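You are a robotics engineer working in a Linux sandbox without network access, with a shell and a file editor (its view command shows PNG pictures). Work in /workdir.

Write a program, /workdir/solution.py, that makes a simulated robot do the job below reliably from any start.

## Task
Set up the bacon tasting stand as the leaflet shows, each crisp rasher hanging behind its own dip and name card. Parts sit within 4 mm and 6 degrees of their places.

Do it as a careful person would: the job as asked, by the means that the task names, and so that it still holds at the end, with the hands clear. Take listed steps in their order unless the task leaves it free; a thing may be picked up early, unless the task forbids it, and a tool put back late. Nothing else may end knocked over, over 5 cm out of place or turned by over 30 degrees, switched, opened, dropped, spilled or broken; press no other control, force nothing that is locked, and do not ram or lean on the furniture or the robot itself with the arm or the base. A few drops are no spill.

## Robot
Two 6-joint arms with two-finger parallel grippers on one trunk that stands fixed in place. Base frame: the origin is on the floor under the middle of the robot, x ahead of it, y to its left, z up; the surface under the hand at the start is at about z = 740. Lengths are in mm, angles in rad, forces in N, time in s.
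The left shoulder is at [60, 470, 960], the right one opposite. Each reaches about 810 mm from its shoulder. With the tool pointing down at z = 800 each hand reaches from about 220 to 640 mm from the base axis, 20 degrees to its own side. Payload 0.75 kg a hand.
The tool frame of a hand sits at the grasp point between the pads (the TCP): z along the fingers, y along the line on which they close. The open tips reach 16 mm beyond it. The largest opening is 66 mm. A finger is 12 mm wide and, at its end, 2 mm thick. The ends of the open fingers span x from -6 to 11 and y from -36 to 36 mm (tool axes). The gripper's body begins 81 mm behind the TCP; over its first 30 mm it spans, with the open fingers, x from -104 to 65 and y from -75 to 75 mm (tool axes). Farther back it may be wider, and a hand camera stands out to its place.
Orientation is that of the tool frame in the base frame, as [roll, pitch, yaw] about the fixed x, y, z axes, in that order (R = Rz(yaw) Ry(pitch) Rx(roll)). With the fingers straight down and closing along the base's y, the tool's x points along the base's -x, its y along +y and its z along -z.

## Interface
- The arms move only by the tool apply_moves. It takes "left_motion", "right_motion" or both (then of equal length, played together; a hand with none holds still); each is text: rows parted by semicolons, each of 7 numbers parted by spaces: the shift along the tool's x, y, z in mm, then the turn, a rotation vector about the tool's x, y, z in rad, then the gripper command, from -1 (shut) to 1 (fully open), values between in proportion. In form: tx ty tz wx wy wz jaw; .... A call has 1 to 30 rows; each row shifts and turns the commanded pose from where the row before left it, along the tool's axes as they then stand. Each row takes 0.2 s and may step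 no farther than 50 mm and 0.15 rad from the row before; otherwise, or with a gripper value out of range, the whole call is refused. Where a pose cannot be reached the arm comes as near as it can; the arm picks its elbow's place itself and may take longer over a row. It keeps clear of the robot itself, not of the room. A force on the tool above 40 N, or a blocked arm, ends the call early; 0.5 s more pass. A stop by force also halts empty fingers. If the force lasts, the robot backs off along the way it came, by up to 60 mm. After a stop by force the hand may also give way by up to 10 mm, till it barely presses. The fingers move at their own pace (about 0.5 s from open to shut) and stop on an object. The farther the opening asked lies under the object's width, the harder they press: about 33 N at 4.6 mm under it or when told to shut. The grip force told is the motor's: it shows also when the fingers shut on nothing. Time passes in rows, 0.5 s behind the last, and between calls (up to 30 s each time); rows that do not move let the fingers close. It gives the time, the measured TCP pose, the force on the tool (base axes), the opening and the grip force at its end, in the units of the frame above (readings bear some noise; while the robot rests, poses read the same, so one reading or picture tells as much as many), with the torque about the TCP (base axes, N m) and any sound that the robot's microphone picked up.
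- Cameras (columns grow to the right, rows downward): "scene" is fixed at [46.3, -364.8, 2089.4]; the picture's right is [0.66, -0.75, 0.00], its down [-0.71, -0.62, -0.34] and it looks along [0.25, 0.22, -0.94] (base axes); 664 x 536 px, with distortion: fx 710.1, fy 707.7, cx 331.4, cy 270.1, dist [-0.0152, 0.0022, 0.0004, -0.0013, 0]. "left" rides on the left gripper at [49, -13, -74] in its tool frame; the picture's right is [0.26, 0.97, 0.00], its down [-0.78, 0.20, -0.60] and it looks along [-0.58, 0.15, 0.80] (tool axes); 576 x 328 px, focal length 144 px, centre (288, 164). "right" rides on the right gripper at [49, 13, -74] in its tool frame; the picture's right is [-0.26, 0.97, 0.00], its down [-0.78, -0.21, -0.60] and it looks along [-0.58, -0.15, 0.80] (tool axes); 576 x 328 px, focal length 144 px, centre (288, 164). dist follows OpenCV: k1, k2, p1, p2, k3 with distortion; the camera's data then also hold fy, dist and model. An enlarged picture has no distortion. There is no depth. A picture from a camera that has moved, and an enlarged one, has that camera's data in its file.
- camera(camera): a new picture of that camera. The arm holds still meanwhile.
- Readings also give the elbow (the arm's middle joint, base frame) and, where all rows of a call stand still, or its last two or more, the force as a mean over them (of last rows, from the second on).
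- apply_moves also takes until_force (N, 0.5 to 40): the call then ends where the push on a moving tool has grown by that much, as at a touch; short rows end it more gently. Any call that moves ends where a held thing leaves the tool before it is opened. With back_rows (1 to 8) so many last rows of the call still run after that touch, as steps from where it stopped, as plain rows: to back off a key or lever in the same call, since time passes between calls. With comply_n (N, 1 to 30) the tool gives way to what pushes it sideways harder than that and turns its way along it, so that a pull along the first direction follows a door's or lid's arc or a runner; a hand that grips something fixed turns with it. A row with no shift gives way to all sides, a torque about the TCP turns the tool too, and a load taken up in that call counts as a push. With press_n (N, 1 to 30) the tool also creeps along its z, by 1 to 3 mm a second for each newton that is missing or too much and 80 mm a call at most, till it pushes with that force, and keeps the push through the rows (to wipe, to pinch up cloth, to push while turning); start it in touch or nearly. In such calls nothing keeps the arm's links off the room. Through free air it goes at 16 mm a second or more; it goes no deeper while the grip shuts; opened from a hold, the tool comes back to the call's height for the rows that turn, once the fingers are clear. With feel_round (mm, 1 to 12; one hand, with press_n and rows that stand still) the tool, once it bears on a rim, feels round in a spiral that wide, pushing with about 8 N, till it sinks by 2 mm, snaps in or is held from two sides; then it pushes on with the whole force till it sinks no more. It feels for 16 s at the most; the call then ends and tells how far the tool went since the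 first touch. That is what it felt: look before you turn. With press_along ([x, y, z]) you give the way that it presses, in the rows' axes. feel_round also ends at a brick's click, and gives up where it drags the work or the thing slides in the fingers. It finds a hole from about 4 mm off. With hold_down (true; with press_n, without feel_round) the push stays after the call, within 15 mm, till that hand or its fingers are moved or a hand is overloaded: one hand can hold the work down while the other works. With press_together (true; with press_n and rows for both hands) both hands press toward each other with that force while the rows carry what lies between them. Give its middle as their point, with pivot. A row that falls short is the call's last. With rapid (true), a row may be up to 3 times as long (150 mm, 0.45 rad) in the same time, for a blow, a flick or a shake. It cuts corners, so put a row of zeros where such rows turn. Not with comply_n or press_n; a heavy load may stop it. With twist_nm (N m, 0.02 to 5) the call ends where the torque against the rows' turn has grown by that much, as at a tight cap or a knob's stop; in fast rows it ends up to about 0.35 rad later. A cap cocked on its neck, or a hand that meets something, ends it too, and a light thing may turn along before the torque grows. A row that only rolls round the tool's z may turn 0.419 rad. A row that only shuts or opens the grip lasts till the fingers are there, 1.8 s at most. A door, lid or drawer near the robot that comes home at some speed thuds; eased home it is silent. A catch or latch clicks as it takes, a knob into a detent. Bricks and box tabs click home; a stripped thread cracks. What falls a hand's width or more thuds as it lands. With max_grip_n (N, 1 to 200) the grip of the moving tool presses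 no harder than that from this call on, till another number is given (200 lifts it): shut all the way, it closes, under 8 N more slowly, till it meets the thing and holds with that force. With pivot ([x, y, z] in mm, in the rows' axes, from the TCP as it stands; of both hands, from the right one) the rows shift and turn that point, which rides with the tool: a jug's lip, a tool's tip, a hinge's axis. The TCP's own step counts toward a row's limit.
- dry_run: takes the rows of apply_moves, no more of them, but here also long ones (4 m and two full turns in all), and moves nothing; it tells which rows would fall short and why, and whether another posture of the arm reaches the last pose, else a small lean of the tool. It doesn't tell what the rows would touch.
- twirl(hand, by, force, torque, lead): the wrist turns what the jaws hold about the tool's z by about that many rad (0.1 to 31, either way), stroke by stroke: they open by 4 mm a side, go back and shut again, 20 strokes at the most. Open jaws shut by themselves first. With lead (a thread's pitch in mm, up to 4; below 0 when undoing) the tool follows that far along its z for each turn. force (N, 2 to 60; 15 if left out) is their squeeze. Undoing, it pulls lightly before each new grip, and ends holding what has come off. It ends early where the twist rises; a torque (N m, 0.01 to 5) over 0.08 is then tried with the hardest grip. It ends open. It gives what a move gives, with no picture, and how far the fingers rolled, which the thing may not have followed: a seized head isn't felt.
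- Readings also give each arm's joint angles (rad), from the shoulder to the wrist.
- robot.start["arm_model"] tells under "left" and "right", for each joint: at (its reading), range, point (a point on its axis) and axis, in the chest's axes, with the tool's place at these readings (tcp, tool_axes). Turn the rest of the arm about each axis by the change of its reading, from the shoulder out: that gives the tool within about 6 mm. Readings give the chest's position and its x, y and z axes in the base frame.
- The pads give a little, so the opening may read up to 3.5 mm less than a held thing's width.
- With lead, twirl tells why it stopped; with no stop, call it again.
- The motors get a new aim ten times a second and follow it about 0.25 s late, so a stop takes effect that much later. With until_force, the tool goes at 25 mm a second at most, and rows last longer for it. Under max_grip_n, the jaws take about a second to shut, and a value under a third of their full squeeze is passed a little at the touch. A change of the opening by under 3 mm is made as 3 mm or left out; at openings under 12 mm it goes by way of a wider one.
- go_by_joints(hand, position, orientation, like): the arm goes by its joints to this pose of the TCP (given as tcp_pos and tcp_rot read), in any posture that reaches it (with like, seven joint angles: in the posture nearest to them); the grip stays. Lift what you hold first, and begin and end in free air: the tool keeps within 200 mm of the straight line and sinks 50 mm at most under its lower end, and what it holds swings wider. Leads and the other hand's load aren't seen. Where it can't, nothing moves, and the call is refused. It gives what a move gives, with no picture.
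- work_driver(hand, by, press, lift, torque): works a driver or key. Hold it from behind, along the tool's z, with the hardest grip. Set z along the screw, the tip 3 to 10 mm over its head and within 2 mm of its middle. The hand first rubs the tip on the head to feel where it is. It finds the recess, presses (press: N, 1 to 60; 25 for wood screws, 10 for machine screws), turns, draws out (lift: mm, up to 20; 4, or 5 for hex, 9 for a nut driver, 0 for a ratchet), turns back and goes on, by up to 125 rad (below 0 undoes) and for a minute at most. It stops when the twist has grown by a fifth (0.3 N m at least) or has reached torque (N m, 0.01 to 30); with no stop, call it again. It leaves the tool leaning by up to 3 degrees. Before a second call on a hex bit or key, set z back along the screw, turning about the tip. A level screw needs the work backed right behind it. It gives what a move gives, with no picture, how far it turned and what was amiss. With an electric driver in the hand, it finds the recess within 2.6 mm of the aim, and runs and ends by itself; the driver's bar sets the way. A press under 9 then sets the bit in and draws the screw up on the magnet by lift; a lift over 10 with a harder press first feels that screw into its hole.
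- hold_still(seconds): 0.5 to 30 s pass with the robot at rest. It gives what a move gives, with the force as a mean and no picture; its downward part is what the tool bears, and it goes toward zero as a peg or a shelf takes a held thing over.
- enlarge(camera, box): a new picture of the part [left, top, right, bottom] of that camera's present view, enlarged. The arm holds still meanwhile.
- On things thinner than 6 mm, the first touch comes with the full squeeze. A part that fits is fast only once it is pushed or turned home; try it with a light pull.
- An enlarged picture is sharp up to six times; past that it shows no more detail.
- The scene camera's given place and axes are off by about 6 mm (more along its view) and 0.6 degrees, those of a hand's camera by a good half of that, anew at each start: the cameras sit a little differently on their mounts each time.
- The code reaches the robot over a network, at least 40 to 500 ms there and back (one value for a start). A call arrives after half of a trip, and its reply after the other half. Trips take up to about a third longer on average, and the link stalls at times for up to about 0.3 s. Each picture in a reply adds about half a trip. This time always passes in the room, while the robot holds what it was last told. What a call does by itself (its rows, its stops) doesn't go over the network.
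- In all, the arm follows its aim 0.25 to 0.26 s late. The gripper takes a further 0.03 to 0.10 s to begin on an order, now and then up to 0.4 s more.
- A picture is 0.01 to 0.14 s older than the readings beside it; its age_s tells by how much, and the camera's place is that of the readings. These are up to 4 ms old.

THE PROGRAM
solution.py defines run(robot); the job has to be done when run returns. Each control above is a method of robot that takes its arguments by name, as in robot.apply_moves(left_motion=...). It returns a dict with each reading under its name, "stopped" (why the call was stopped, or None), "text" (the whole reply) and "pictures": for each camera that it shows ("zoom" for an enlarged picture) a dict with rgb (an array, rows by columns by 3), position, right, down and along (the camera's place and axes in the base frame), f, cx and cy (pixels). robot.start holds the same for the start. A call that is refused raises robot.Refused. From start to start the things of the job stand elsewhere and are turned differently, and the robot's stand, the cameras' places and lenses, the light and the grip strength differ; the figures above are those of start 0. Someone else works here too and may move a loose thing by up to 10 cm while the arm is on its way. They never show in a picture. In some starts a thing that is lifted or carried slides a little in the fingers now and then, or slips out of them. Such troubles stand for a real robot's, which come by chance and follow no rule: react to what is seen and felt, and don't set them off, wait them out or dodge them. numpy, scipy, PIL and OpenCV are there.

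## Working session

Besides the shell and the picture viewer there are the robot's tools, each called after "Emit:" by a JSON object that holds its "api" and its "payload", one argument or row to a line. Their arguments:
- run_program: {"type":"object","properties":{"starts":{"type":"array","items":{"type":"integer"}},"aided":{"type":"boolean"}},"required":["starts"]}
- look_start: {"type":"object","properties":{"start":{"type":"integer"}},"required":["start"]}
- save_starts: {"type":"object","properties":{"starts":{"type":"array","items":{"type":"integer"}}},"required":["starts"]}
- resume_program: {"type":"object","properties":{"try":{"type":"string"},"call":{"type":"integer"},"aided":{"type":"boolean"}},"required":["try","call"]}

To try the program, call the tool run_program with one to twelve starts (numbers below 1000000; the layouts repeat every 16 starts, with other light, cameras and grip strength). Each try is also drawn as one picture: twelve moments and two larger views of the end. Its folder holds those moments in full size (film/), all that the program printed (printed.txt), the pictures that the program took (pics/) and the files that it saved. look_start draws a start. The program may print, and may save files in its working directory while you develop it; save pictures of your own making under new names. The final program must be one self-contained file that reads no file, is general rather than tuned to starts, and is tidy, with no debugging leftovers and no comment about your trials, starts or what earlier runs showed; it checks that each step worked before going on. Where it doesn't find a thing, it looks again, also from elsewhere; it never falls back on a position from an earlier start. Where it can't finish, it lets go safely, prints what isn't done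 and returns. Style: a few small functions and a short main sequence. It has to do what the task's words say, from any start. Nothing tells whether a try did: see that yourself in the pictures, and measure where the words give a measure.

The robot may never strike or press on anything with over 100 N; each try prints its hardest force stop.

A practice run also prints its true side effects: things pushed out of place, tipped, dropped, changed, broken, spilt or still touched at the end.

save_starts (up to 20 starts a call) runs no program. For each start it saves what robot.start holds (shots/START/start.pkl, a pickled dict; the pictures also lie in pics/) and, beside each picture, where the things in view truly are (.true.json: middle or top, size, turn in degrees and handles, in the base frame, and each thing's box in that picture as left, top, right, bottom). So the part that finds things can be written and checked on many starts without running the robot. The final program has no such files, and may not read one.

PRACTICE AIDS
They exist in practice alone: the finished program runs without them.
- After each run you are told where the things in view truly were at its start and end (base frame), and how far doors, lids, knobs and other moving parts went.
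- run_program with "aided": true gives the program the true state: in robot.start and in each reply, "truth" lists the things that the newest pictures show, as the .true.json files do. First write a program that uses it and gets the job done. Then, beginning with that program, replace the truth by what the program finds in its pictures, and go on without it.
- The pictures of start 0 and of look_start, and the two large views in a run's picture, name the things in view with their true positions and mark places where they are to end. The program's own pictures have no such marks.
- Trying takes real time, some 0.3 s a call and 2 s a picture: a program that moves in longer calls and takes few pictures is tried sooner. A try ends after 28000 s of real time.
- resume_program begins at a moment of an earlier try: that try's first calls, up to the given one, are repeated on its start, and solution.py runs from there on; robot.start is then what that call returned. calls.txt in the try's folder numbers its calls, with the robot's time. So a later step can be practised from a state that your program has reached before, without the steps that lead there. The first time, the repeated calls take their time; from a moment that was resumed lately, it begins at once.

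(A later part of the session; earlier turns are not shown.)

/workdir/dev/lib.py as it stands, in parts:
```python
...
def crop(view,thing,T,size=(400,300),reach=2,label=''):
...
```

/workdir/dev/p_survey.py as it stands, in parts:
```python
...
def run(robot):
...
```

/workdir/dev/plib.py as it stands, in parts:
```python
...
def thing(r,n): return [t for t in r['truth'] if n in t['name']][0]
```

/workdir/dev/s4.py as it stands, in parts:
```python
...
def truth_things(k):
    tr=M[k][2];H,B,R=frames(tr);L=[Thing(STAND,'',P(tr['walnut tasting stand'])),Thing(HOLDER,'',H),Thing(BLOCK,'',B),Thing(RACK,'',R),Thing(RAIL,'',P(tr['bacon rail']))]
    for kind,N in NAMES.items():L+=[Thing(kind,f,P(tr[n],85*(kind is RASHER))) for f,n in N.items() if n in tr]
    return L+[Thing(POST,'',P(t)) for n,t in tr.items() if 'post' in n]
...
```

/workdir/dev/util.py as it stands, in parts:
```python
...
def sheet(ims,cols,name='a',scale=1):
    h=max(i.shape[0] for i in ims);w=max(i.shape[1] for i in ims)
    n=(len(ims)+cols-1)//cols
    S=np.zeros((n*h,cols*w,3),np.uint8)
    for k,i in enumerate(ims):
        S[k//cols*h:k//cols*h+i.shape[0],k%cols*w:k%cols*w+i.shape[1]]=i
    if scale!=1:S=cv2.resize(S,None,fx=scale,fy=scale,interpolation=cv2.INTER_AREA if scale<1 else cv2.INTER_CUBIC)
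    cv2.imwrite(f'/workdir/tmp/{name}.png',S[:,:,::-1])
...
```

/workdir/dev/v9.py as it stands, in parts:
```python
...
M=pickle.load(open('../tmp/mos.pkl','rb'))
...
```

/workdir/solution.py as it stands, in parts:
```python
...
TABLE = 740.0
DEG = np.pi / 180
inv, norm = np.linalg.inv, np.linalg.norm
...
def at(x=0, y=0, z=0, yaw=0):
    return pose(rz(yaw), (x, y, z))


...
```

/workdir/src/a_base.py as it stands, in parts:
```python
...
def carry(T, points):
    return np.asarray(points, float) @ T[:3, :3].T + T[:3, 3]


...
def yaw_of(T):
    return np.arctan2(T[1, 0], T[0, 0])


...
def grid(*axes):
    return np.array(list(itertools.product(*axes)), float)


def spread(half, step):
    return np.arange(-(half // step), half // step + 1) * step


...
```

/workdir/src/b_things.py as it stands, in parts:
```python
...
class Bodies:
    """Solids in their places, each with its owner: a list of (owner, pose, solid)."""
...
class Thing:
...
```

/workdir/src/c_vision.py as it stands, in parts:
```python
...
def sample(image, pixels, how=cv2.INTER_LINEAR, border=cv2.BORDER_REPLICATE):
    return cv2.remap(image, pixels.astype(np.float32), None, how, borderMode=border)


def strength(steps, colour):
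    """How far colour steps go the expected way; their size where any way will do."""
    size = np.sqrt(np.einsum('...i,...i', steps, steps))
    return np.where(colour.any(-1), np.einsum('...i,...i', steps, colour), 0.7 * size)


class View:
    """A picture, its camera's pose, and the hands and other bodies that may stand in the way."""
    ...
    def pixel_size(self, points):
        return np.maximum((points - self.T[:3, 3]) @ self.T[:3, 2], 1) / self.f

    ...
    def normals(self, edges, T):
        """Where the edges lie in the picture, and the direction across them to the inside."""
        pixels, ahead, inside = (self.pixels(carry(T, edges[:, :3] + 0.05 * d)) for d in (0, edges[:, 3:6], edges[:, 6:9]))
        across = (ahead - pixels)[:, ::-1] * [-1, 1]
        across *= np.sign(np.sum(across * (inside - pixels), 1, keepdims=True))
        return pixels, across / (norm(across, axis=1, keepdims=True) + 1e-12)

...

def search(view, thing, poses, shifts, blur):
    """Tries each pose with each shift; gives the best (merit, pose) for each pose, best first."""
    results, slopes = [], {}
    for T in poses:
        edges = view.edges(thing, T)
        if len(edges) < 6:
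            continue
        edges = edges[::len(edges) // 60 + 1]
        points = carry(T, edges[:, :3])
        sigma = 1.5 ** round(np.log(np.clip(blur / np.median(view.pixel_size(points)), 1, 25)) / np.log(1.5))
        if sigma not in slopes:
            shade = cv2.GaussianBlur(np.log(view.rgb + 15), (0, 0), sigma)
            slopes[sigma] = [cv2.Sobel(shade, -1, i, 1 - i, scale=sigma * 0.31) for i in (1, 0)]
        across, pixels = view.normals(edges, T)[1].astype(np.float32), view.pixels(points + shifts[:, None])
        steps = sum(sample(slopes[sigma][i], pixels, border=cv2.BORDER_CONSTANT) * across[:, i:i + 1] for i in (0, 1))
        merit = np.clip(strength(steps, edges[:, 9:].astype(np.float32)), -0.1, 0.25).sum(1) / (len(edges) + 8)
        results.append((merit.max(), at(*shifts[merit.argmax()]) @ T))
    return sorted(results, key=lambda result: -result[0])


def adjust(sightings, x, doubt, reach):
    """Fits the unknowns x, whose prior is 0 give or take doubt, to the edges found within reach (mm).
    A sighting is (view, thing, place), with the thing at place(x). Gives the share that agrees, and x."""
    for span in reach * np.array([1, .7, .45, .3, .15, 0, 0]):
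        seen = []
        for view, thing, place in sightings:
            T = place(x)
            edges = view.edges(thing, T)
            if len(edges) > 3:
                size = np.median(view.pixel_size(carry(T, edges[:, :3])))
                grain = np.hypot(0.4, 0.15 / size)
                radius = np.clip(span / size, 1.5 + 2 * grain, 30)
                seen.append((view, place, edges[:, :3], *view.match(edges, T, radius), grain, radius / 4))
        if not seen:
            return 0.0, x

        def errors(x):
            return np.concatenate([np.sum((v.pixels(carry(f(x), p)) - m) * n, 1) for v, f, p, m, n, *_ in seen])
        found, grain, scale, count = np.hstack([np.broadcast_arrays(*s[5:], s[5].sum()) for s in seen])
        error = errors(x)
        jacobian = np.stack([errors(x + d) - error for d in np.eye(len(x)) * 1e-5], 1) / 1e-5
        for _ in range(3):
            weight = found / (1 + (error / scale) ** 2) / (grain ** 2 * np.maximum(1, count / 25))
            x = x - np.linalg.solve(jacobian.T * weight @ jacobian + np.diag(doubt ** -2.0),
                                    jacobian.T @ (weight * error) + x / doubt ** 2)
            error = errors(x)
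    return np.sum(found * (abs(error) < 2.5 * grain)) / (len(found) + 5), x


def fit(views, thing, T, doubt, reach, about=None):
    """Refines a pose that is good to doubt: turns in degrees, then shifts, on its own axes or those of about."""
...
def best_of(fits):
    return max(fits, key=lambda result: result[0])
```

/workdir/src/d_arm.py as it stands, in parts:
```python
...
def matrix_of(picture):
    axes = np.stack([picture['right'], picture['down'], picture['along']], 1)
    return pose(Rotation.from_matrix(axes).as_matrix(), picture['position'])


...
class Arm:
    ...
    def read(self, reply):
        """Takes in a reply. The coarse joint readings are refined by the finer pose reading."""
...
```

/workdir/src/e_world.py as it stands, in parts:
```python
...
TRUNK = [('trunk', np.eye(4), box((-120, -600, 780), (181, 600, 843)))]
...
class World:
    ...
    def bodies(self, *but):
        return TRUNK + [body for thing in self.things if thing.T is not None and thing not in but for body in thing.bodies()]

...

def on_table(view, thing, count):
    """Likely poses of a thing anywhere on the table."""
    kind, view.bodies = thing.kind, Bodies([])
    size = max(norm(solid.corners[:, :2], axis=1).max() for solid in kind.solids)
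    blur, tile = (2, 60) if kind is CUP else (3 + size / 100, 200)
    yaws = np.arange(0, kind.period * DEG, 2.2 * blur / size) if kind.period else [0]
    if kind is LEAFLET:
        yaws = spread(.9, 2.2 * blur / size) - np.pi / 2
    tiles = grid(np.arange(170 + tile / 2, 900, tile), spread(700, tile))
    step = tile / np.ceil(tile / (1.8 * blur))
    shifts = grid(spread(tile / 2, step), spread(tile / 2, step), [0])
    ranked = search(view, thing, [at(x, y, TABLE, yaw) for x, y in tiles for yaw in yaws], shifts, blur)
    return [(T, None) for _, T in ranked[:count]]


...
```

```bash
cd /workdir; cat dev/lib.py dev/util.py dev/t_survey.py dev/t2.py dev/s4.py; cat dev/cal4.py
```

```text
# the program's parts, for offline work
import glob,time
from util import *
exec(''.join(open(f).read() for f in sorted(glob.glob('/workdir/src/[a-z]_*.py'))))
def overlay(view,thing,T,im=None,reach=2):
    im=gam(np.clip(view.rgb,0,255)) if im is None else im
    E=view.edges(thing,T)
    if len(E):
        u,_=view.normals(E,T);m,n,f=view.match(E,T,reach)
        for a,b,c in zip(u,m,f):cv2.circle(im,tuple((a*16).astype(int)),14,(0,255,0) if c and norm(a-b)<1.2 else (255,0,255),-1,cv2.LINE_AA,4)
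    return im
def crop(view,thing,T,size=(400,300),reach=2,label=''):
    E=np.vstack(thing.kind.edges(carry(inv(T),view.T[:3,3])));u=view.pixels(carry(T,E[:,:3]));u=np.clip(u,0,view.rgb.shape[1::-1])
    c=(u.min(0)+u.max(0))/2;s=min(np.array(size)/(np.ptp(u,axis=0)*1.2+20));A=np.array([[s,0,size[0]/2-s*c[0]],[0,s,size[1]/2-s*c[1]]])
    im=cv2.warpAffine(gam(np.clip(view.rgb,0,255)),A,size,flags=cv2.INTER_CUBIC);E=view.edges(thing,T)
    if len(E):
        u,_=view.normals(E,T);m,n,f=view.match(E,T,reach)
        for a,b,k in zip(u,m,f):cv2.circle(im,tuple(((a*s+A[:,2])*16).astype(int)),16,(0,255,0) if k and norm(a-b)<1.2 else (255,0,255),-1,cv2.LINE_AA,4)
    cv2.putText(im,label,(4,16),0,.5,(255,255,0),1,cv2.LINE_AA);return im
import pickle,cv2,numpy as np
np.set_printoptions(precision=2,suppress=True,linewidth=170)
def load(d): return pickle.load(open(f'/workdir/runs/{d}/log.pkl','rb'))
def sheet(ims,cols,name='a',scale=1):
    h=max(i.shape[0] for i in ims);w=max(i.shape[1] for i in ims)
    n=(len(ims)+cols-1)//cols
    S=np.zeros((n*h,cols*w,3),np.uint8)
    for k,i in enumerate(ims):
        S[k//cols*h:k//cols*h+i.shape[0],k%cols*w:k%cols*w+i.shape[1]]=i
    if scale!=1:S=cv2.resize(S,None,fx=scale,fy=scale,interpolation=cv2.INTER_AREA if scale<1 else cv2.INTER_CUBIC)
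    cv2.imwrite(f'/workdir/tmp/{name}.png',S[:,:,::-1])
def gam(i,g=0.65): return (255*(i/255.)**g).astype(np.uint8)
def proj(p,P):
    d=np.atleast_2d(P)-p['position'];z=d@p['along']
    return np.stack([d@p['right']/z*p['f']+p['cx'],d@p['down']/z*p['f']+p['cy']],1)
def ray(p,uv):
    uv=np.atleast_2d(uv).astype(float)
    return p['along']+np.outer((uv[:,0]-p['cx'])/p['f'],p['right'])+np.outer((uv[:,1]-p['cy'])/p['f'],p['down'])
def onz(p,uv,z):
    d=ray(p,uv);return p['position']+d*((z-p['position'][2])/d[:,2])[:,None]
def rect(p,c,yaw,z,xr,yr,s,grid=10):
    y=np.radians(yaw);ex=np.array([np.cos(y),np.sin(y),0]);ey=np.array([-np.sin(y),np.cos(y),0])
    X,Y=np.meshgrid(np.arange(xr[0],xr[1],1/s),np.arange(yr[1],yr[0],-1/s))
    P=np.array([c[0],c[1],z])+X.reshape(-1,1)*ex+Y.reshape(-1,1)*ey
    uv=proj(p,P).astype(np.float32).reshape(*X.shape,2)
    im=gam(cv2.remap(p['rgb'],uv[...,0],uv[...,1],cv2.INTER_CUBIC))
    if grid:
        for x in range(int(np.ceil(xr[0]/grid))*grid,xr[1],grid):
            for yy in range(int(np.ceil(yr[0]/grid))*grid,yr[1],grid):
                cv2.circle(im,(int((x-xr[0])*s),int((yr[1]-yy)*s)),1,(0,255,255) if x and yy else (255,0,255),-1)
    return im
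from s4 import *
import sys
class Rob:
    def __init__(s,k):s.start=pickle.load(open(f'../shots/{k}/start.pkl','rb'))
out={}
for k in M:
    if len(sys.argv)>1 and str(k) not in sys.argv[1:]:continue
    w=World(Rob(k));v=View(M[k][0],matrix_of(M[k][0]));t0=time.time();survey(w,[v]);t1=time.time()-t0
    L=truth_things(k)
    if w.stand.T is None:print(k,'no stand');continue
    D=L[0].T@inv(w.stand.T);msg='stand %.0f '%norm(w.stand.T[:3,3]-L[0].T[:3,3])
    for t in w.things:
        if t.T is None:msg+=' MISSING '+str(t);continue
        c=[norm((D@t.T-u.T)[:3,3]) for u in L if u.kind is t.kind and (u.label==t.label or t.kind is POST)]
        if c and min(c)>8:msg+=' %s off %.0f'%(t,min(c))
    print(k,'%.1fs'%t1,msg,'leaflet',None if w.fixtures[1].T is None else (w.fixtures[1].T[:3,3].round(),round(yaw_of(w.fixtures[1].T)/DEG)),flush=True)
    out[k]=None if w.fixtures[1].T is None else D@w.fixtures[1].T
if len(sys.argv)==1:pickle.dump(out,open('../tmp/leaf.pkl','wb'))
from s4 import *
import sys
LEAF=pickle.load(open('../tmp/leaf.pkl','rb'))
for k in (0,5,3,2,12):
    L=truth_things(k);v=View(M[k][0],M[k][1])
    for t in L[:5]:
        t0=time.time();c=on_table(v,t,200);t1=time.time()-t0
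        r=[i for i,(T,_) in enumerate(c) if norm((T-t.T)[:3,3])<15 and abs(np.sin((yaw_of(T)-yaw_of(t.T))*180/t.kind.period))<.1]
        f=[fit([v],t,T,RESTING,6)[0] for T,_ in c[:4]]
        print(k,t.kind.name,'%.1fs'%t1,r[:3],np.round(f,2),'%.2f'%fit([v],t,c[r[0]][0],RESTING,6)[0] if r else '',c[0][0][:2,3])
    v=View(M[k][0],M[k][1],[],[b for t in L if t.kind is not CARD for b in t.bodies()])
    for T in [L[1].T@at(0,y,12) for y in HOLDER_SLOTS]+[L[0].T@at(x,SLOT_Y,22) for x in COLUMNS.values()]:
        c=Thing(CARD);s,U=fit([v],c,T,SEATED,3);print('  %.2f'%s,v.tint(c,U),end='')
    print()
from lib import *
M=pickle.load(open('../tmp/mos.pkl','rb'))
from v9 import frames
def P(t,dz=0): return at(*t['centre'][:2],t['foot_top_z'][0]+dz,t['yaw']*DEG)
NAMES={CUP:dict(maple='mustard cup',pepper='barbecue sauce cup',chilli='ketchup cup',herb='herb dip cup'),CARD:{f:f+' name card' for f in COLUMNS},RASHER:{f:'crisp %s rasher'%f for f in COLUMNS}}
def truth_things(k):
    tr=M[k][2];H,B,R=frames(tr);L=[Thing(STAND,'',P(tr['walnut tasting stand'])),Thing(HOLDER,'',H),Thing(BLOCK,'',B),Thing(RACK,'',R),Thing(RAIL,'',P(tr['bacon rail']))]
    for kind,N in NAMES.items():L+=[Thing(kind,f,P(tr[n],85*(kind is RASHER))) for f,n in N.items() if n in tr]
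    return L+[Thing(POST,'',P(t)) for n,t in tr.items() if 'post' in n]
if __name__=='__main__':
  res={};ims=[]
  for k in M:
    L=truth_things(k);v=View(M[k][0],M[k][1],[b for t in L for b in t.bodies()])
    for t in L:
        if t.kind is STAND:continue
        sh,T=fit([v],t,t.T,(.5,.5,1.5,2,2,.7),2.5);d=(inv(t.T)@T)[:3,3]
        res.setdefault((t.kind.name,t.label),[]).append(np.r_[sh,d,v.tint(t,T) if t.kind.palette else [0]*3])
        if t.kind in(RASHER,CARD) and k in(0,13,10) and t.label in('pepper','maple'):ims.append(crop(v,t,T,(280,280)))
  for n,r in res.items():
    r=np.array(r);print(n,'share %.2f %.2f'%(r[:,0].min(),r[:,0].mean()),r[:,1:4].mean(0),r[:,1:4].std(0),'tint',r[:,4:].min(0),r[:,4:].mean(0),r[:,4:].max(0))
  sheet(ims,6)
from lib import *
class Th:
    def __init__(s,e):s.edges=e
def box(lo,hi): return Solid(grid(*zip(lo,hi)))
def fingers(gap):
    return [Solid([(x*w,s*(gap/2+y),z) for w,ys,z in((6.5,(0,2.5),16),(28,(3.4,29),-39),(34,(6,40),-81)) for x in(-1,1) for y in ys]) for s in(-1,1)]
from views import GIV
SH={s:at(60,470*k,960) for s,k in(('left',1),('right',-1))}
def qof(p): return inverse(inv(SH[p['cam']])@matrix_of(p)@inv(GIV[p['cam']]))
def cam(side,q,x): return SH[side]@forward(q+x[:6])@GIV[side]@twist(x[6:12])
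def mkview(p,x,gap=66):
    q=qof(p);s=p['cam'];tool=SH[s]@forward(q+x[:6]);return View(p,cam(s,q,x),[(None if 0 else 'hand',tool,f) for f in fingers(gap)])
D=np.r_[[.03]*6,[.006]*3,[4]*3]
if __name__=='__main__':
  out={}
  for run in('006_start10','006_start5'):
    L=load(run);t=[t for t in L[0]['truth'] if 'stand' in t['name']][0];S=at(*t['centre'][:2],740,t['yaw']*DEG);st=Th(stand_edges)
    x=np.zeros(28);doubt=np.r_[D,D,.02,10,10,.01];sl={'left':slice(0,12),'right':slice(12,24)}
    stand=lambda x:S@at(*x[25:28],x[24])
    sight=[]
    for side in('right','left'):
        P=[p for p in L if p['cam']==side and 'r' in p];print(len(P),[round(p['f']) for p in P[:6]])
        for n,p in enumerate(P[::2]):
            v=mkview(p,x[sl[side]]);q=qof(p);t0=time.time()
            pl=lambda x,v=v,q=q,side=side:v.T@inv(cam(side,q,x[sl[side]]))@stand(x)
            if n==0:
                poses=[]
                for d in grid(*[np.arange(-6,7,3)*DEG]*3):
                    y=x.copy();y[sl[side]][3:6]+=d;poses.append(pl(y))
                c=search(v,st,poses,grid(np.arange(-24,25,4),np.arange(-24,25,4),[0]),3)
                r=[fit([v],st,T,(3,3,3,15,15,15),10) for m,T in c[:5]];print([(round(m,2),round(sh,2)) for (m,_),(sh,_) in zip(c,r)],time.time()-t0)
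                T=max(r,key=lambda r:r[0])[1]
                def f(y):
                    e=inv(T)@pl(y);return np.r_[rotvec(e[:3,:3])*300,e[:3,3],y/doubt]
                x=least_squares(f,x,x_scale=doubt).x
                v=mkview(p,x[sl[side]]);pl=lambda x,v=v,q=q,side=side:v.T@inv(cam(side,q,x[sl[side]]))@stand(x)
            sight.append((v,st,pl))
            if n<6:
                x,sh=adjust(sight[:6]+sight[28:] if side=="left" else sight,x,doubt,8)
    x6=x.copy();print("six",x[24:],*[(np.degrees(x[sl[side]][:9]),x[sl[side]][9:]) for side in sl],sep="\n");x,sh=adjust(sight,x,doubt,4);print(run,sh,x[24:])
    for side in sl:print(side,np.degrees(x[sl[side]][:9]),x[sl[side]][9:])
    out[run]=({s:x[sl[s]] for s in sl},stand(x))
  pickle.dump(out,open('../tmp/cal.pkl','wb'))
```

View /workdir/start0/pics/000_scene.png

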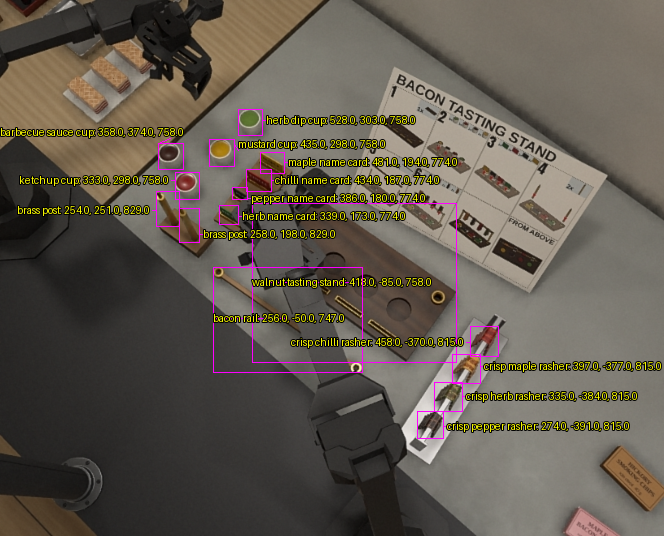

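```bash
cd /workdir/dev; cat > v13.py <<'E'
from s4 import *
sheet([gam(M[k][0]['rgb']) for k in (0,2,3,5,12,8)],3,scale=.5)
print(list(M))
E
python v13.py; cat plib.py p_survey.py; cat v9.py | head -30
```

```text
[0, 13, 1, 2, 3, 4, 5, 6, 7, 8, 9, 10, 11, 12]
import numpy as np, cv2, pickle, time
from scipy.spatial.transform import Rotation as Rot
np.set_printoptions(precision=2,suppress=True,linewidth=160)
def pose(R,p):
    T=np.eye(4);T[:3,:3]=R;T[:3,3]=p;return T
def read(r,s): return pose(Rot.from_euler('xyz',r[s+'_tcp_rot']).as_matrix(),r[s+'_tcp_pos'])
def rv(R): return Rot.from_matrix(R).as_rotvec()
def RV(v): return Rot.from_rotvec(v).as_matrix()
DOWN=np.diag([-1.,1,-1])
def tool(p,yaw=0,tilt=0,spin=0):
    return pose(RV([0,0,np.radians(yaw)])@RV([0,-np.radians(tilt),0])@DOWN@RV([0,0,np.radians(spin)]),p)
def rows(A,B,jaw,step=30,turn=0.12):
    w=rv(A[:3,:3].T@B[:3,:3]);d=B[:3,3]-A[:3,3]
    n=max(1,int(np.ceil(max(np.linalg.norm(d)/step,np.linalg.norm(w)/turn))))
    out=[]
    for i in range(n):
        R=A[:3,:3]@RV(w*i/n)
        out.append(' '.join('%.5f'%v for v in [*(R.T@d/n),*(w/n),jaw]))
    return out
class Arm:
    def __init__(s,robot,side):
        s.robot=robot;s.side=side;s.r=robot.start;s.cmd=read(s.r,side);s.jaw=1
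    def go(s,T,jaw=None,step=30,**k):
        if jaw is not None:s.jaw=jaw
        rr=rows(s.cmd,T,s.jaw,step)
        for i in range(0,len(rr),30):
            s.r=s.robot.apply_moves(**{s.side+'_motion':';'.join(rr[i:i+30])},**k)
        s.cmd=T.copy()
        return s.r
    def now(s): return read(s.r,s.side)
    def show(s,tag=''):
        N=s.now();print(tag,'t',s.r['time_s'],'cmd',s.cmd[:3,3],'err',N[:3,3]-s.cmd[:3,3],'rot',np.degrees(rv(N[:3,:3]@s.cmd[:3,:3].T)),'F',s.r[s.side+'_force'],'q',s.r[s.side+'_joint angles'],s.r['stopped'])
LOG=[]
def snap(robot,arm,cam,box=None,tag=''):
    r=robot.enlarge(camera=cam,box=[int(v) for v in box]) if box is not None else robot.camera(camera=cam)
    p=dict(r['pictures']['zoom' if box is not None else cam]);p['cam']=cam;p['tag']=tag
    if arm is not None:
        p['r']={k:v for k,v in arm.r.items() if k not in('pictures','truth','text')};p['cmd']=arm.cmd.copy()
    p['truth']=r.get('truth');LOG.append(p);return p
def proj(p,P):
    d=np.atleast_2d(P)-p['position'];z=d@p['along']
    return np.stack([d@p['right']/z*p['f']+p['cx'],d@p['down']/z*p['f']+p['cy']],1)
def look(robot,arm,P,zoom,tag=''):
    u,v=proj(robot.start['pictures']['scene'],np.array(P,float))[0]
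    w,h=332/zoom,268/zoom
    u=np.clip(u,w,664-w);v=np.clip(v,h,536-h)
    return snap(robot,arm,'scene',[u-w,v-h,u+w,v+h],tag)
def save(): pickle.dump(LOG,open('log.pkl','wb'))
def thing(r,n): return [t for t in r['truth'] if n in t['name']][0]


import pickle
def jac(a,q):
    return np.array([(a.pose_at(q+d)[:3,3]-a.pose_at(q)[:3,3])/1e-5 for d in np.eye(6)*1e-5]).T
NOISE=np.array([1.2,1.5,1.5,3,4,4])*1e-3
class A2(Arm):
    way=np.zeros(6);LOG=None
    def go(self,qs,relax=0,hold=1,slow=1,freeze=False,tag=''):
        rows,start,last,way=[],self.q,self.q,self.way.copy();moved=np.zeros(6,bool)
        for q in qs:
            moving=abs(q-last)>5e-4;moved|=moving
            way,last=np.where(moving,np.sign(q-last),way),np.where(moving,q,last)
            aim=q+self.lag[:,0]+np.where(moved,way,0)*self.lag[:,1]
            if freeze:aim[3:]=self.angles_at(self.command)[3:];moved[3:]=False
            C=self.pose_at(aim)
            for T in line(self.command,C,45 if slow==1 else 2.5):rows+=rows_between(self.command,T,1);self.command=T
        rows+=rows_between(self.command,self.command,1)*hold
        if relax:
            c=aim-np.where(moved,way,0)*self.lag[:,1]
            for k in range(1,relax+1):
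                T=self.pose_at(aim+(c-aim)*k/relax);rows+=rows_between(self.command,T,1);self.command=T
        self.send(rows);self.way=way
        d=min(norm(q-start),1);self.lag_doubt=self.lag_doubt+np.diag([5e-4+4e-3*d,1e-4+5e-4*d])**2
        for j in np.flatnonzero(moved):
            h,P=np.array([1,way[j]]),self.lag_doubt[j];g=P@h/(h@P@h+NOISE[j]**2)
            self.lag[j]+=g*(aim[j]-self.q[j]-h@self.lag[j]);self.lag_doubt[j]=P-np.outer(g,h@P)
        self.LOG.append(dict(tag=tag,start=start,want=q,aim=aim,cmd=self.angles_at(self.command),q=self.q,way=way*moved,lag=self.lag.copy(),err=self.pose_at(self.q)[:3,3]-self.pose_at(q)[:3,3]))
    def to(self,T,**k): self.go([self.angles_at(P) for P in line(self.tool,T)],**k)
    def big(self,T,**k):
        q=self.q.copy();q[:3]+=np.linalg.solve(jac(self,q)[:,:3],T[:3,3]-self.tool[:3,3]);self.go([q],**k)
    def shift(self,d,tag,T):
        C=at(*d)@self.command;s=self.q;self.send(rows_between(self.command,C,1)+rows_between(C,C,1));self.command=C
        self.LOG.append(dict(tag=tag,start=s,aim=self.angles_at(C),cmd=self.angles_at(C),q=self.q,err=self.tool[:3,3]-T[:3,3]))
def run(robot):
    LOG=[]
    arms=[Arm(robot,'left'),A2(robot,'right')]
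    for a in arms:
        up=a.tool.copy();up[2,3]=1070
        a.follow(line(a.tool,up)+a.arc(up,a.parked),learn=False)
    def snap(box):
        r=robot.enlarge(camera='scene',box=[int(v) for v in box]);p=dict(r['pictures']['zoom']);p['truth']=r.get('truth');p['box']=box;LOG.append(p);return p
    for b in[(0,0,332,268),(332,0,664,268),(0,268,332,536),(332,268,664,536),(0,0,664,536)]:snap(b)
    p=LOG[-1]
    for P in([760,-150,860],[470,-470,800]):
        t=[t for t in p['truth'] if 'stand' in t['name']][0]['centre'];d=np.array(P)+[0,t[1]+120,0]-p['position'];z=d@p['along']
        u=np.clip(d@p['right']/z*p['f']+p['cx'],111,553);v=np.clip(d@p['down']/z*p['f']+p['cy'],90,446);snap((u-110,v-89,u+110,v+89))
    pickle.dump(LOG,open('log.pkl','wb'))
    rng=np.random.default_rng(int(robot.start['right_tcp_pos'][0]*10));a.LOG=[]
    for trial in range(12):
        s='ABCDEF'[trial%6]
        T=a.unpolar([rng.uniform(.5,.9),rng.uniform(430,520),20,rng.uniform(-1.2,1.2),0,rng.uniform(-.3,0)]);up=at(0,0,50)@T
        a.go([a.angles_at(P) for P in a.arc(a.tool,up)+line(up,T)],tag=s+'in',relax=3*(s=='B'))
        T=at(*rng.normal(0,1.5,2),-8)@T
        for i in range(5):
            tag=s+str(i)
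            if i==4:T=at(0,0,-5)@T
            if s=='A':a.to(T,tag=tag)
            if s=='B':a.to(T,tag=tag,relax=3,slow=2)
            if s=='C':a.big(T,tag=tag,freeze=True)
            if s=='D':a.shift((T[:3,3]-a.tool[:3,3])*1.3 if i<4 else [0,0,-5],tag,T)
            if s=='E':a.go([a.angles_at(P) for P in([at(0,0,8)@T] if 0<i<4 else [])+[at(0,0,3)@T,T]],tag=tag)
            if s=='F':
                T[2,3]-=2*(i<4);a.big(T,tag=tag,freeze=True,slow=2)
    pickle.dump(a.LOG,open('servo.pkl','wb'))
from lib import *
from views import plane,XZ,YZ
M=pickle.load(open('../tmp/mos.pkl','rb'))
def pic(k):
    p,C,tr=M[k];q=dict(p);q['right'],q['down'],q['along'],q['position']=C[:3].T;return q,tr
def frames(tr):
    c=np.array([tr[f+' name card']['centre'] for f in COLUMNS]).mean(0);d=np.subtract(tr['maple name card']['centre'],tr['herb name card']['centre'])
    H=at(*c[:2],740,np.arctan2(d[1],d[0])-np.pi/2)
    ps=[t for n,t in tr.items() if 'post' in n];c=np.mean([t['centre'] for t in ps],0);B=at(*c[:2],740,ps[0]['yaw']*DEG)
    c=np.array([tr['crisp %s rasher'%f]['centre'] for f in COLUMNS]).mean(0);d=np.subtract(tr['crisp chilli rasher']['centre'],tr['crisp pepper rasher']['centre'])
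    R=at(*c[:2],740,np.arctan2(d[1],d[0]))
    return H,B,R
if __name__=='__main__':
  ims=[]
  for k in(10,3,5):
    q,tr=pic(k);H,B,R=frames(tr);print(k,q['position'],carry(inv(H),q['position']),carry(inv(B),q['position']),carry(inv(R),q['position']))
    ims+=[plane(q,H@at(0,0,12,np.pi/2),(-110,110),(-55,55),2.6),plane(q,B@at(0,0,30),(-70,70),(-35,35),4),plane(q,R@at(0,0,3),(-170,170),(-60,110),1.7)]
  sheet(ims,3,'a')
  for k in M:print(k,np.round(M[k][1][:3,3]),end=';')
```

View /workdir/tmp/a.png

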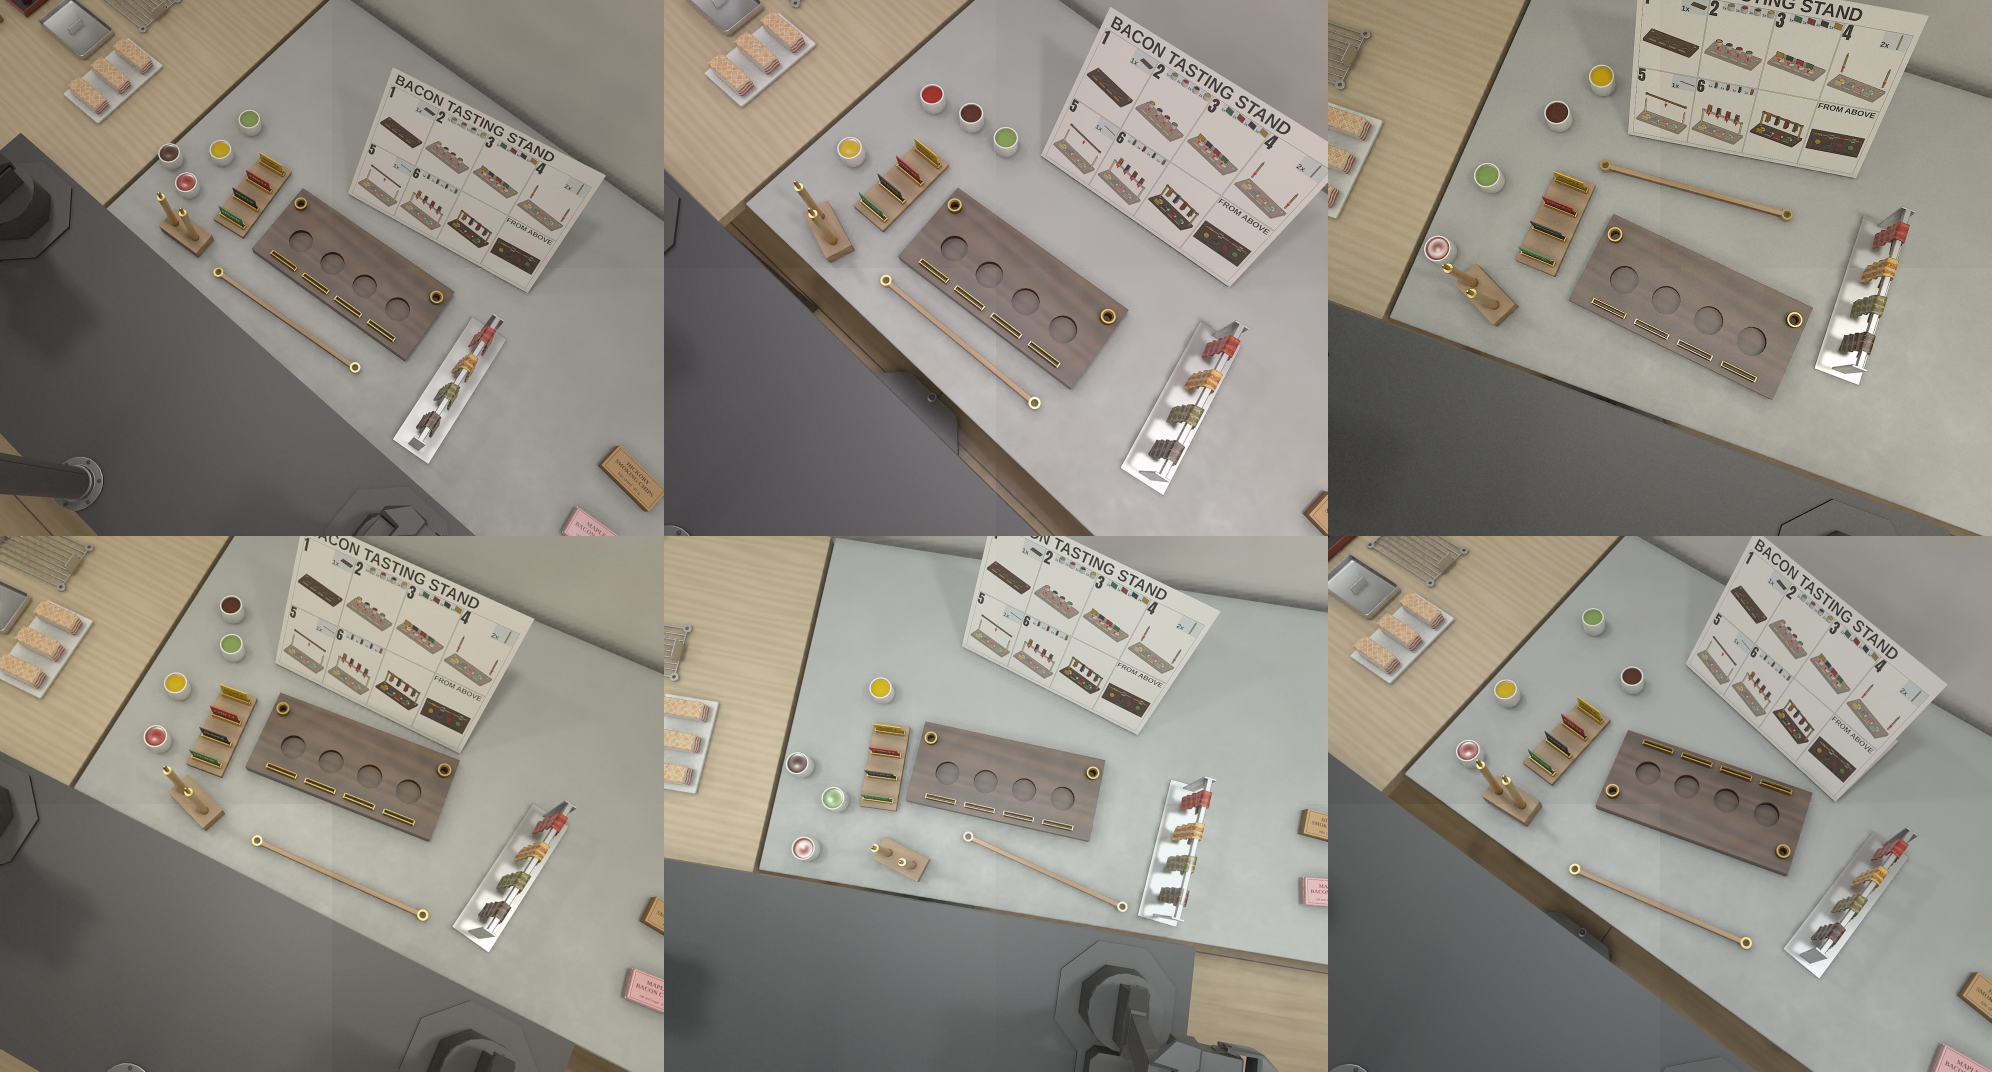

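```bash
cd /workdir; python - <<'E'
import re
p='src/c_vision.py';s=open(p).read()
a=s.index('def search(');b=s.index('def adjust(')
s=s[:a]+'''def search(view, thing, poses, shifts, blur, groups=None):
    """Tries each pose with each shift, by the first groups of edges; gives each pose at its best shift, best first."""
    results, slopes = [], {}
    for T in poses:
        edges = np.vstack(thing.kind.edges(carry(inv(T), view.T[:3, 3]))[:groups])
        edges = edges[np.linspace(0, len(edges) - 1, 48).astype(int)]
        points = carry(T, edges[:, :3])
        sigma = 1.5 ** round(np.log(np.clip(blur / np.median(view.pixel_size(points)), 1, 25)) / np.log(1.5))
        if sigma not in slopes:
            shade = cv2.GaussianBlur(np.log(view.rgb + 15), (0, 0), sigma)
            slopes[sigma] = [cv2.Sobel(shade, -1, i, 1 - i, scale=sigma * 0.31) for i in (1, 0)]
        across, pixels = view.normals(edges, T)[1].astype(np.float32), view.pixels(points + shifts[:, None])
        steps = sum(sample(slopes[sigma][i], pixels, border=cv2.BORDER_CONSTANT) * across[:, i:i + 1] for i in (0, 1))
        merit = np.tanh(strength(steps, edges[:, 9:].astype(np.float32)) / 0.1).sum(1)
        results.append((merit.max(), at(*shifts[merit.argmax()]) @ T))
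    return [T for _, T in sorted(results, key=lambda result: -result[0])]


'''+s[b:]
open(p,'w').write(s)
p='src/e_world.py';s=open(p).read()
a=s.index('def on_table(')
s=s[:a]+'''def on_table(view, thing, others, count):
    """Likely poses of a thing anywhere on the table, clear of the other bodies."""
    kind = thing.kind
    size = max(norm(solid.corners[:, :2], axis=1).max() for solid in kind.solids)
    blur, tile = (2, 60) if kind is CUP else (4, 200)
    yaws = np.arange(0, kind.period * DEG, 2.5 * blur / size) if kind.period else [0]
    if kind is LEAFLET:
        yaws = spread(.9, 2.5 * blur / size) - np.pi / 2
    tiles = grid(np.arange(190 + tile / 2, 850, tile), np.arange(-750 + tile / 2, 500, tile))
    shifts = grid(spread(tile / 2, 2 * blur), spread(tile / 2, 2 * blur), [0])
    picks, corners = [], kind.solids[0].corners
    for T in search(view, thing, [at(x, y, TABLE, yaw) for x, y in tiles for yaw in yaws], shifts, blur, 2):
        fresh = all(abs(carry(T, corners) - carry(U, corners)).max() > 4 * blur for U in picks)
        if fresh and Bodies(thing.bodies(T)).gap(others) > -12:
            picks.append(T)
            if len(picks) == count:
                break
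    return picks
'''
open(p,'w').write(s)
E
cd dev; cat > t2.py <<'E'
from s4 import *
import sys
for k in M:
    L=truth_things(k);v=View(M[k][0],matrix_of(M[k][0]));D=matrix_of(M[k][0])@inv(M[k][1]);known=[]
    for t in L:t.T=D@t.T
    msg=''
    for t in [L[0],Thing(LEAFLET),L[1],L[2],L[4],L[5],L[3]]:
        t0=time.time();c=on_table(v,t,Bodies(TRUNK+[b for u in known for b in u.bodies()]),30);t1=time.time()-t0
        if t.T is None:
            f=[fit([v],t,T,(1,1,3,6,6,5),8) for T in c[:6]];t.T=best_of(f)[1];msg+=' leaf %s %s %.0f'%(np.round([a for a,_ in f],2),t.T[:3,3].round(),yaw_of(t.T)/DEG)
        else:
            r=[[i for i,T in enumerate(c) if norm((T-u.T)[:2,3])<16 and (not t.kind.period or abs(np.sin((yaw_of(T)-yaw_of(u.T))*180/t.kind.period))<.1)][:1] for u in L if u.kind is t.kind]
            msg+=' %s %s %.1fs'%(t.kind.name,r,t1)
        known.append(t)
    print(k,msg,flush=True)
E
python t2.py
```

```text
0  stand [[1]] 7.9s leaf [0.83 0.5  0.24 0.22 0.18 0.48] [ 597. -169.  742.] -80 card holder [[0]] 1.8s post block [[0]] 1.1s rail [[]] 3.2s cup [[0], [2], [1], [3]] 0.4s rack [[0]] 4.1s
13  stand [[0]] 8.6s leaf [0.83 0.75 0.42 0.31 0.22 0.57] [ 612. -129.  733.] -84 card holder [[1]] 2.0s post block [[0]] 1.2s rail [[0]] 3.2s cup [[0], [2], [1], []] 0.5s rack [[]] 4.0s
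1  stand [[0]] 9.6s leaf [0.81 0.2  0.53 0.19 0.23 0.31] [667. -35. 737.] -96 card holder [[0]] 2.7s post block [[0]] 1.7s rail [[1]] 4.9s cup [[0], [4], [2], [1]] 0.5s rack [[0]] 5.0s
2  stand [[0]] 11.3s leaf [0.81 0.17 0.71 0.16 0.44 0.3 ] [ 695. -154.  734.] -86 card holder [[0]] 2.9s post block [[0]] 1.7s rail [[1]] 5.0s cup [[0], [1], [3], [2]] 0.6s rack [[0]] 4.2s
3  stand [[1]] 10.7s leaf [0.79 0.25 0.22 0.24 0.62 0.14] [ 666. -146.  744.] -83 card holder [[0]] 2.7s post block [[0]] 1.5s rail [[0]] 4.3s cup [[1], [2], [0], [3]] 0.3s rack [[0]] 3.5s
4  stand [[1]] 7.7s leaf [0.82 0.21 0.57 0.43 0.13 0.2 ] [ 653. -156.  732.] -85 card holder [[0]] 2.0s post block [[]] 1.0s rail [[2]] 3.0s cup [[2], [3], [1], [0]] 0.3s rack [[0]] 3.3s
5  stand [[0]] 8.8s leaf [0.81 0.42 0.19 0.22 0.32 0.19] [592. -46. 752.] -91 card holder [[0]] 2.7s post block [[0]] 1.3s rail [[0]] 3.1s cup [[0], [2], [3], [1]] 0.4s rack [[1]] 3.1s
6  stand [[1]] 7.3s leaf [0.84 0.55 0.56 0.16 0.18 0.28] [ 668. -268.  743.] -83 card holder [[0]] 1.8s post block [[0]] 1.0s rail [[3]] 3.1s cup [[0], [2], [3], [1]] 0.4s rack [[0]] 3.2s
7  stand [[0]] 9.2s leaf [0.82 0.54 0.78 0.21 0.19 0.23] [721. -31. 733.] -97 card holder [[0]] 2.1s post block [[]] 1.1s rail [[1]] 3.9s cup [[2], [1], [0], [3]] 0.5s rack [[0]] 4.1s
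8  stand [[0]] 11.0s leaf [0.83 0.83 0.45 0.49 0.45 0.19] [ 711. -170.  743.] -102 card holder [[0]] 2.5s post block [[0]] 1.3s rail [[1]] 3.4s cup [[0], [1], [3], [2]] 0.4s rack [[0]] 3.5s
9  stand [[0]] 8.5s leaf [0.84 0.54 0.21 0.19 0.2  0.23] [719. -77. 737.] -89 card holder [[0]] 2.3s post block [[0]] 1.6s rail [[]] 4.1s cup [[0], [2], [1], [3]] 0.4s rack [[1]] 3.2s
10  stand [[0]] 7.4s leaf [0.82 0.18 0.18 0.55 0.23 0.32] [746. -44. 746.] -98 card holder [[0]] 1.7s post block [[1]] 1.0s rail [[]] 3.1s cup [[0], [3], [1], [2]] 0.3s rack [[0]] 3.8s
11  stand [[1]] 8.5s leaf [0.81 0.64 0.21 0.24 0.22 0.34] [ 589. -292.  759.] -92 card holder [[1]] 1.9s post block [[0]] 1.2s rail [[0]] 3.5s cup [[], [2], [0], [1]] 0.4s rack [[1]] 4.2s
12  stand [[0]] 7.7s leaf [0.8  0.8  0.22 0.18 0.22 0.17] [ 644. -270.  734.] -109 card holder [[0]] 1.8s post block [[0]] 1.0s rail [[6]] 3.8s cup [[0], [1], [2], [3]] 0.5s rack [[0]] 4.9s
```

```bash
cd /workdir/dev; tail -22 ../src/e_world.py; cat > t3.py <<'E'
from s4 import *
import cProfile,pstats
for k,idx in ((0,4),(9,4),(10,4),(4,2),(7,2),(13,8),(11,5),(13,3)):
    L=truth_things(k);v=View(M[k][0],matrix_of(M[k][0]));D=matrix_of(M[k][0])@inv(M[k][1])
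    for t in L:t.T=D@t.T
    t=L[idx];c=on_table(v,t,Bodies(TRUNK),6)
    print(k,t,t.T[:3,3].round(),round(yaw_of(t.T)/DEG),[(*T[:2,3].round().tolist(),round(yaw_of(T)/DEG)) for T in c],'gap',Bodies(t.bodies()).gap(Bodies(TRUNK+[b for u in L[:5] if u is not t for b in u.bodies()])))
cProfile.run('on_table(v,L[0],Bodies(TRUNK),6)','../tmp/prof');pstats.Stats('../tmp/prof').sort_stats('cumtime').print_stats(12)
E
python t3.py
```

```text
                                                            flags=cv2.INTER_CUBIC, borderMode=cv2.BORDER_REPLICATE)
        return View(dict(first, rgb=rgb), self.scene_pose)


def on_table(view, thing, others, count):
    """Likely poses of a thing anywhere on the table, clear of the other bodies."""
    kind = thing.kind
    size = max(norm(solid.corners[:, :2], axis=1).max() for solid in kind.solids)
    blur, tile = (2, 60) if kind is CUP else (4, 200)
    yaws = np.arange(0, kind.period * DEG, 2.5 * blur / size) if kind.period else [0]
    if kind is LEAFLET:
        yaws = spread(.9, 2.5 * blur / size) - np.pi / 2
    tiles = grid(np.arange(190 + tile / 2, 850, tile), np.arange(-750 + tile / 2, 500, tile))
    shifts = grid(spread(tile / 2, 2 * blur), spread(tile / 2, 2 * blur), [0])
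    picks, corners = [], kind.solids[0].corners
    for T in search(view, thing, [at(x, y, TABLE, yaw) for x, y in tiles for yaw in yaws], shifts, blur, 2):
        fresh = all(abs(carry(T, corners) - carry(U, corners)).max() > 4 * blur for U in picks)
        if fresh and Bodies(thing.bodies(T)).gap(others) > -12:
            picks.append(T)
            if len(picks) == count:
                break
    return picks
0 the rail [271. -49. 739.] 96 [(578.0, 398.0, 0), (642.0, 398.0, 0), (378.0, 398.0, 0), (274.0, -66.0, 96), (266.0, 6.0, 93), (258.0, 70.0, 93)] gap 45.28258534931521
9 the rail [294. -80. 738.] -97 [(754.0, 406.0, 0), (290.0, -98.0, 84), (386.0, -122.0, 87), (578.0, 406.0, 0), (298.0, -26.0, 80), (282.0, -154.0, 84)] gap 39.174107771432375
10 the rail [ 336. -126.  747.] -88 [(458.0, 406.0, 0), (722.0, 406.0, 0), (386.0, 406.0, 0), (338.0, -146.0, 93), (338.0, -186.0, 93), (738.0, -90.0, 84)] gap 58.836275005755056
4 the post block [276. 144. 731.] -82 [(274.0, 142.0, 92), (282.0, 142.0, 82), (274.0, 142.0, 113), (474.0, 126.0, 174), (266.0, 142.0, 72), (474.0, 126.0, 0)] gap 48.19969108852467
7 the post block [317. 179. 733.] -65 [(314.0, 174.0, 123), (322.0, 174.0, 92), (514.0, 214.0, 0), (514.0, 214.0, 174), (202.0, 342.0, 92), (514.0, 206.0, 10)] gap 53.17974611407459
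13 the herb cup [695. 147. 732.] -36 [(568.0, 304.0, 0), (456.0, 320.0, 0), (700.0, 276.0, 0), (496.0, -280.0, 0), (484.0, 444.0, 0), (808.0, 48.0, 0)] gap 94.26135196403658
11 the maple cup [644. 201. 757.] 26 [(248.0, 228.0, 0), (336.0, 264.0, 0), (492.0, 220.0, 0), (656.0, 212.0, 0), (428.0, 492.0, 0), (504.0, -452.0, 0)] gap 176.76215954880735
13 the rack [ 546. -471.  734.] -24 [(354.0, -146.0, 91), (442.0, 190.0, 179), (426.0, 190.0, 4), (426.0, 190.0, 11), (434.0, 182.0, 0), (426.0, 198.0, 15)] gap 80.45919441004708
Sun Dec 27 14:42:17 2026    ../tmp/prof

         527777 function calls in 8.761 seconds

   Ordered by: cumulative time
   List reduced from 131 to 12 due to restriction <12>

   ncalls  tottime  percall  cumtime  percall filename:lineno(function)
        1    0.000    0.000    8.761    8.761 {built-in method builtins.exec}
        1    0.000    0.000    8.761    8.761 <string>:1(<module>)
        1    0.005    0.005    8.761    8.761 <string>:735(on_table)
        1    1.102    1.102    8.738    8.738 <string>:421(search)
     2358    0.140    0.000    3.796    0.002 {built-in method builtins.sum}
     7074    0.620    0.000    3.655    0.001 <string>:433(<genexpr>)
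     4716    0.018    0.000    3.035    0.001 <string>:349(sample)
     4716    2.884    0.001    2.884    0.001 {remap}
     9432    1.782    0.000    1.782    0.000 <string>:367(pixels)
     2358    0.159    0.000    0.864    0.000 <string>:353(strength)
     4716    0.669    0.000    0.669    0.000 {built-in method numpy._core._multiarray_umath.c_einsum}
```

```bash
cd /workdir/dev; cat > v13.py <<'E'
from s4 import *
ims=[]
for k in (13,1,4,6,7,9,10,11):
    L=truth_things(k);v=View(M[k][0],M[k][1],[],[b for t in L for b in t.bodies()]);t=L[3];s,T=fit([v],t,t.T,RESTING,4);ims.append(crop(v,t,T,(400,400),label='%d %.2f'%(k,s)))
sheet(ims,4)
E
python v13.py
```

```text
(no output)
```

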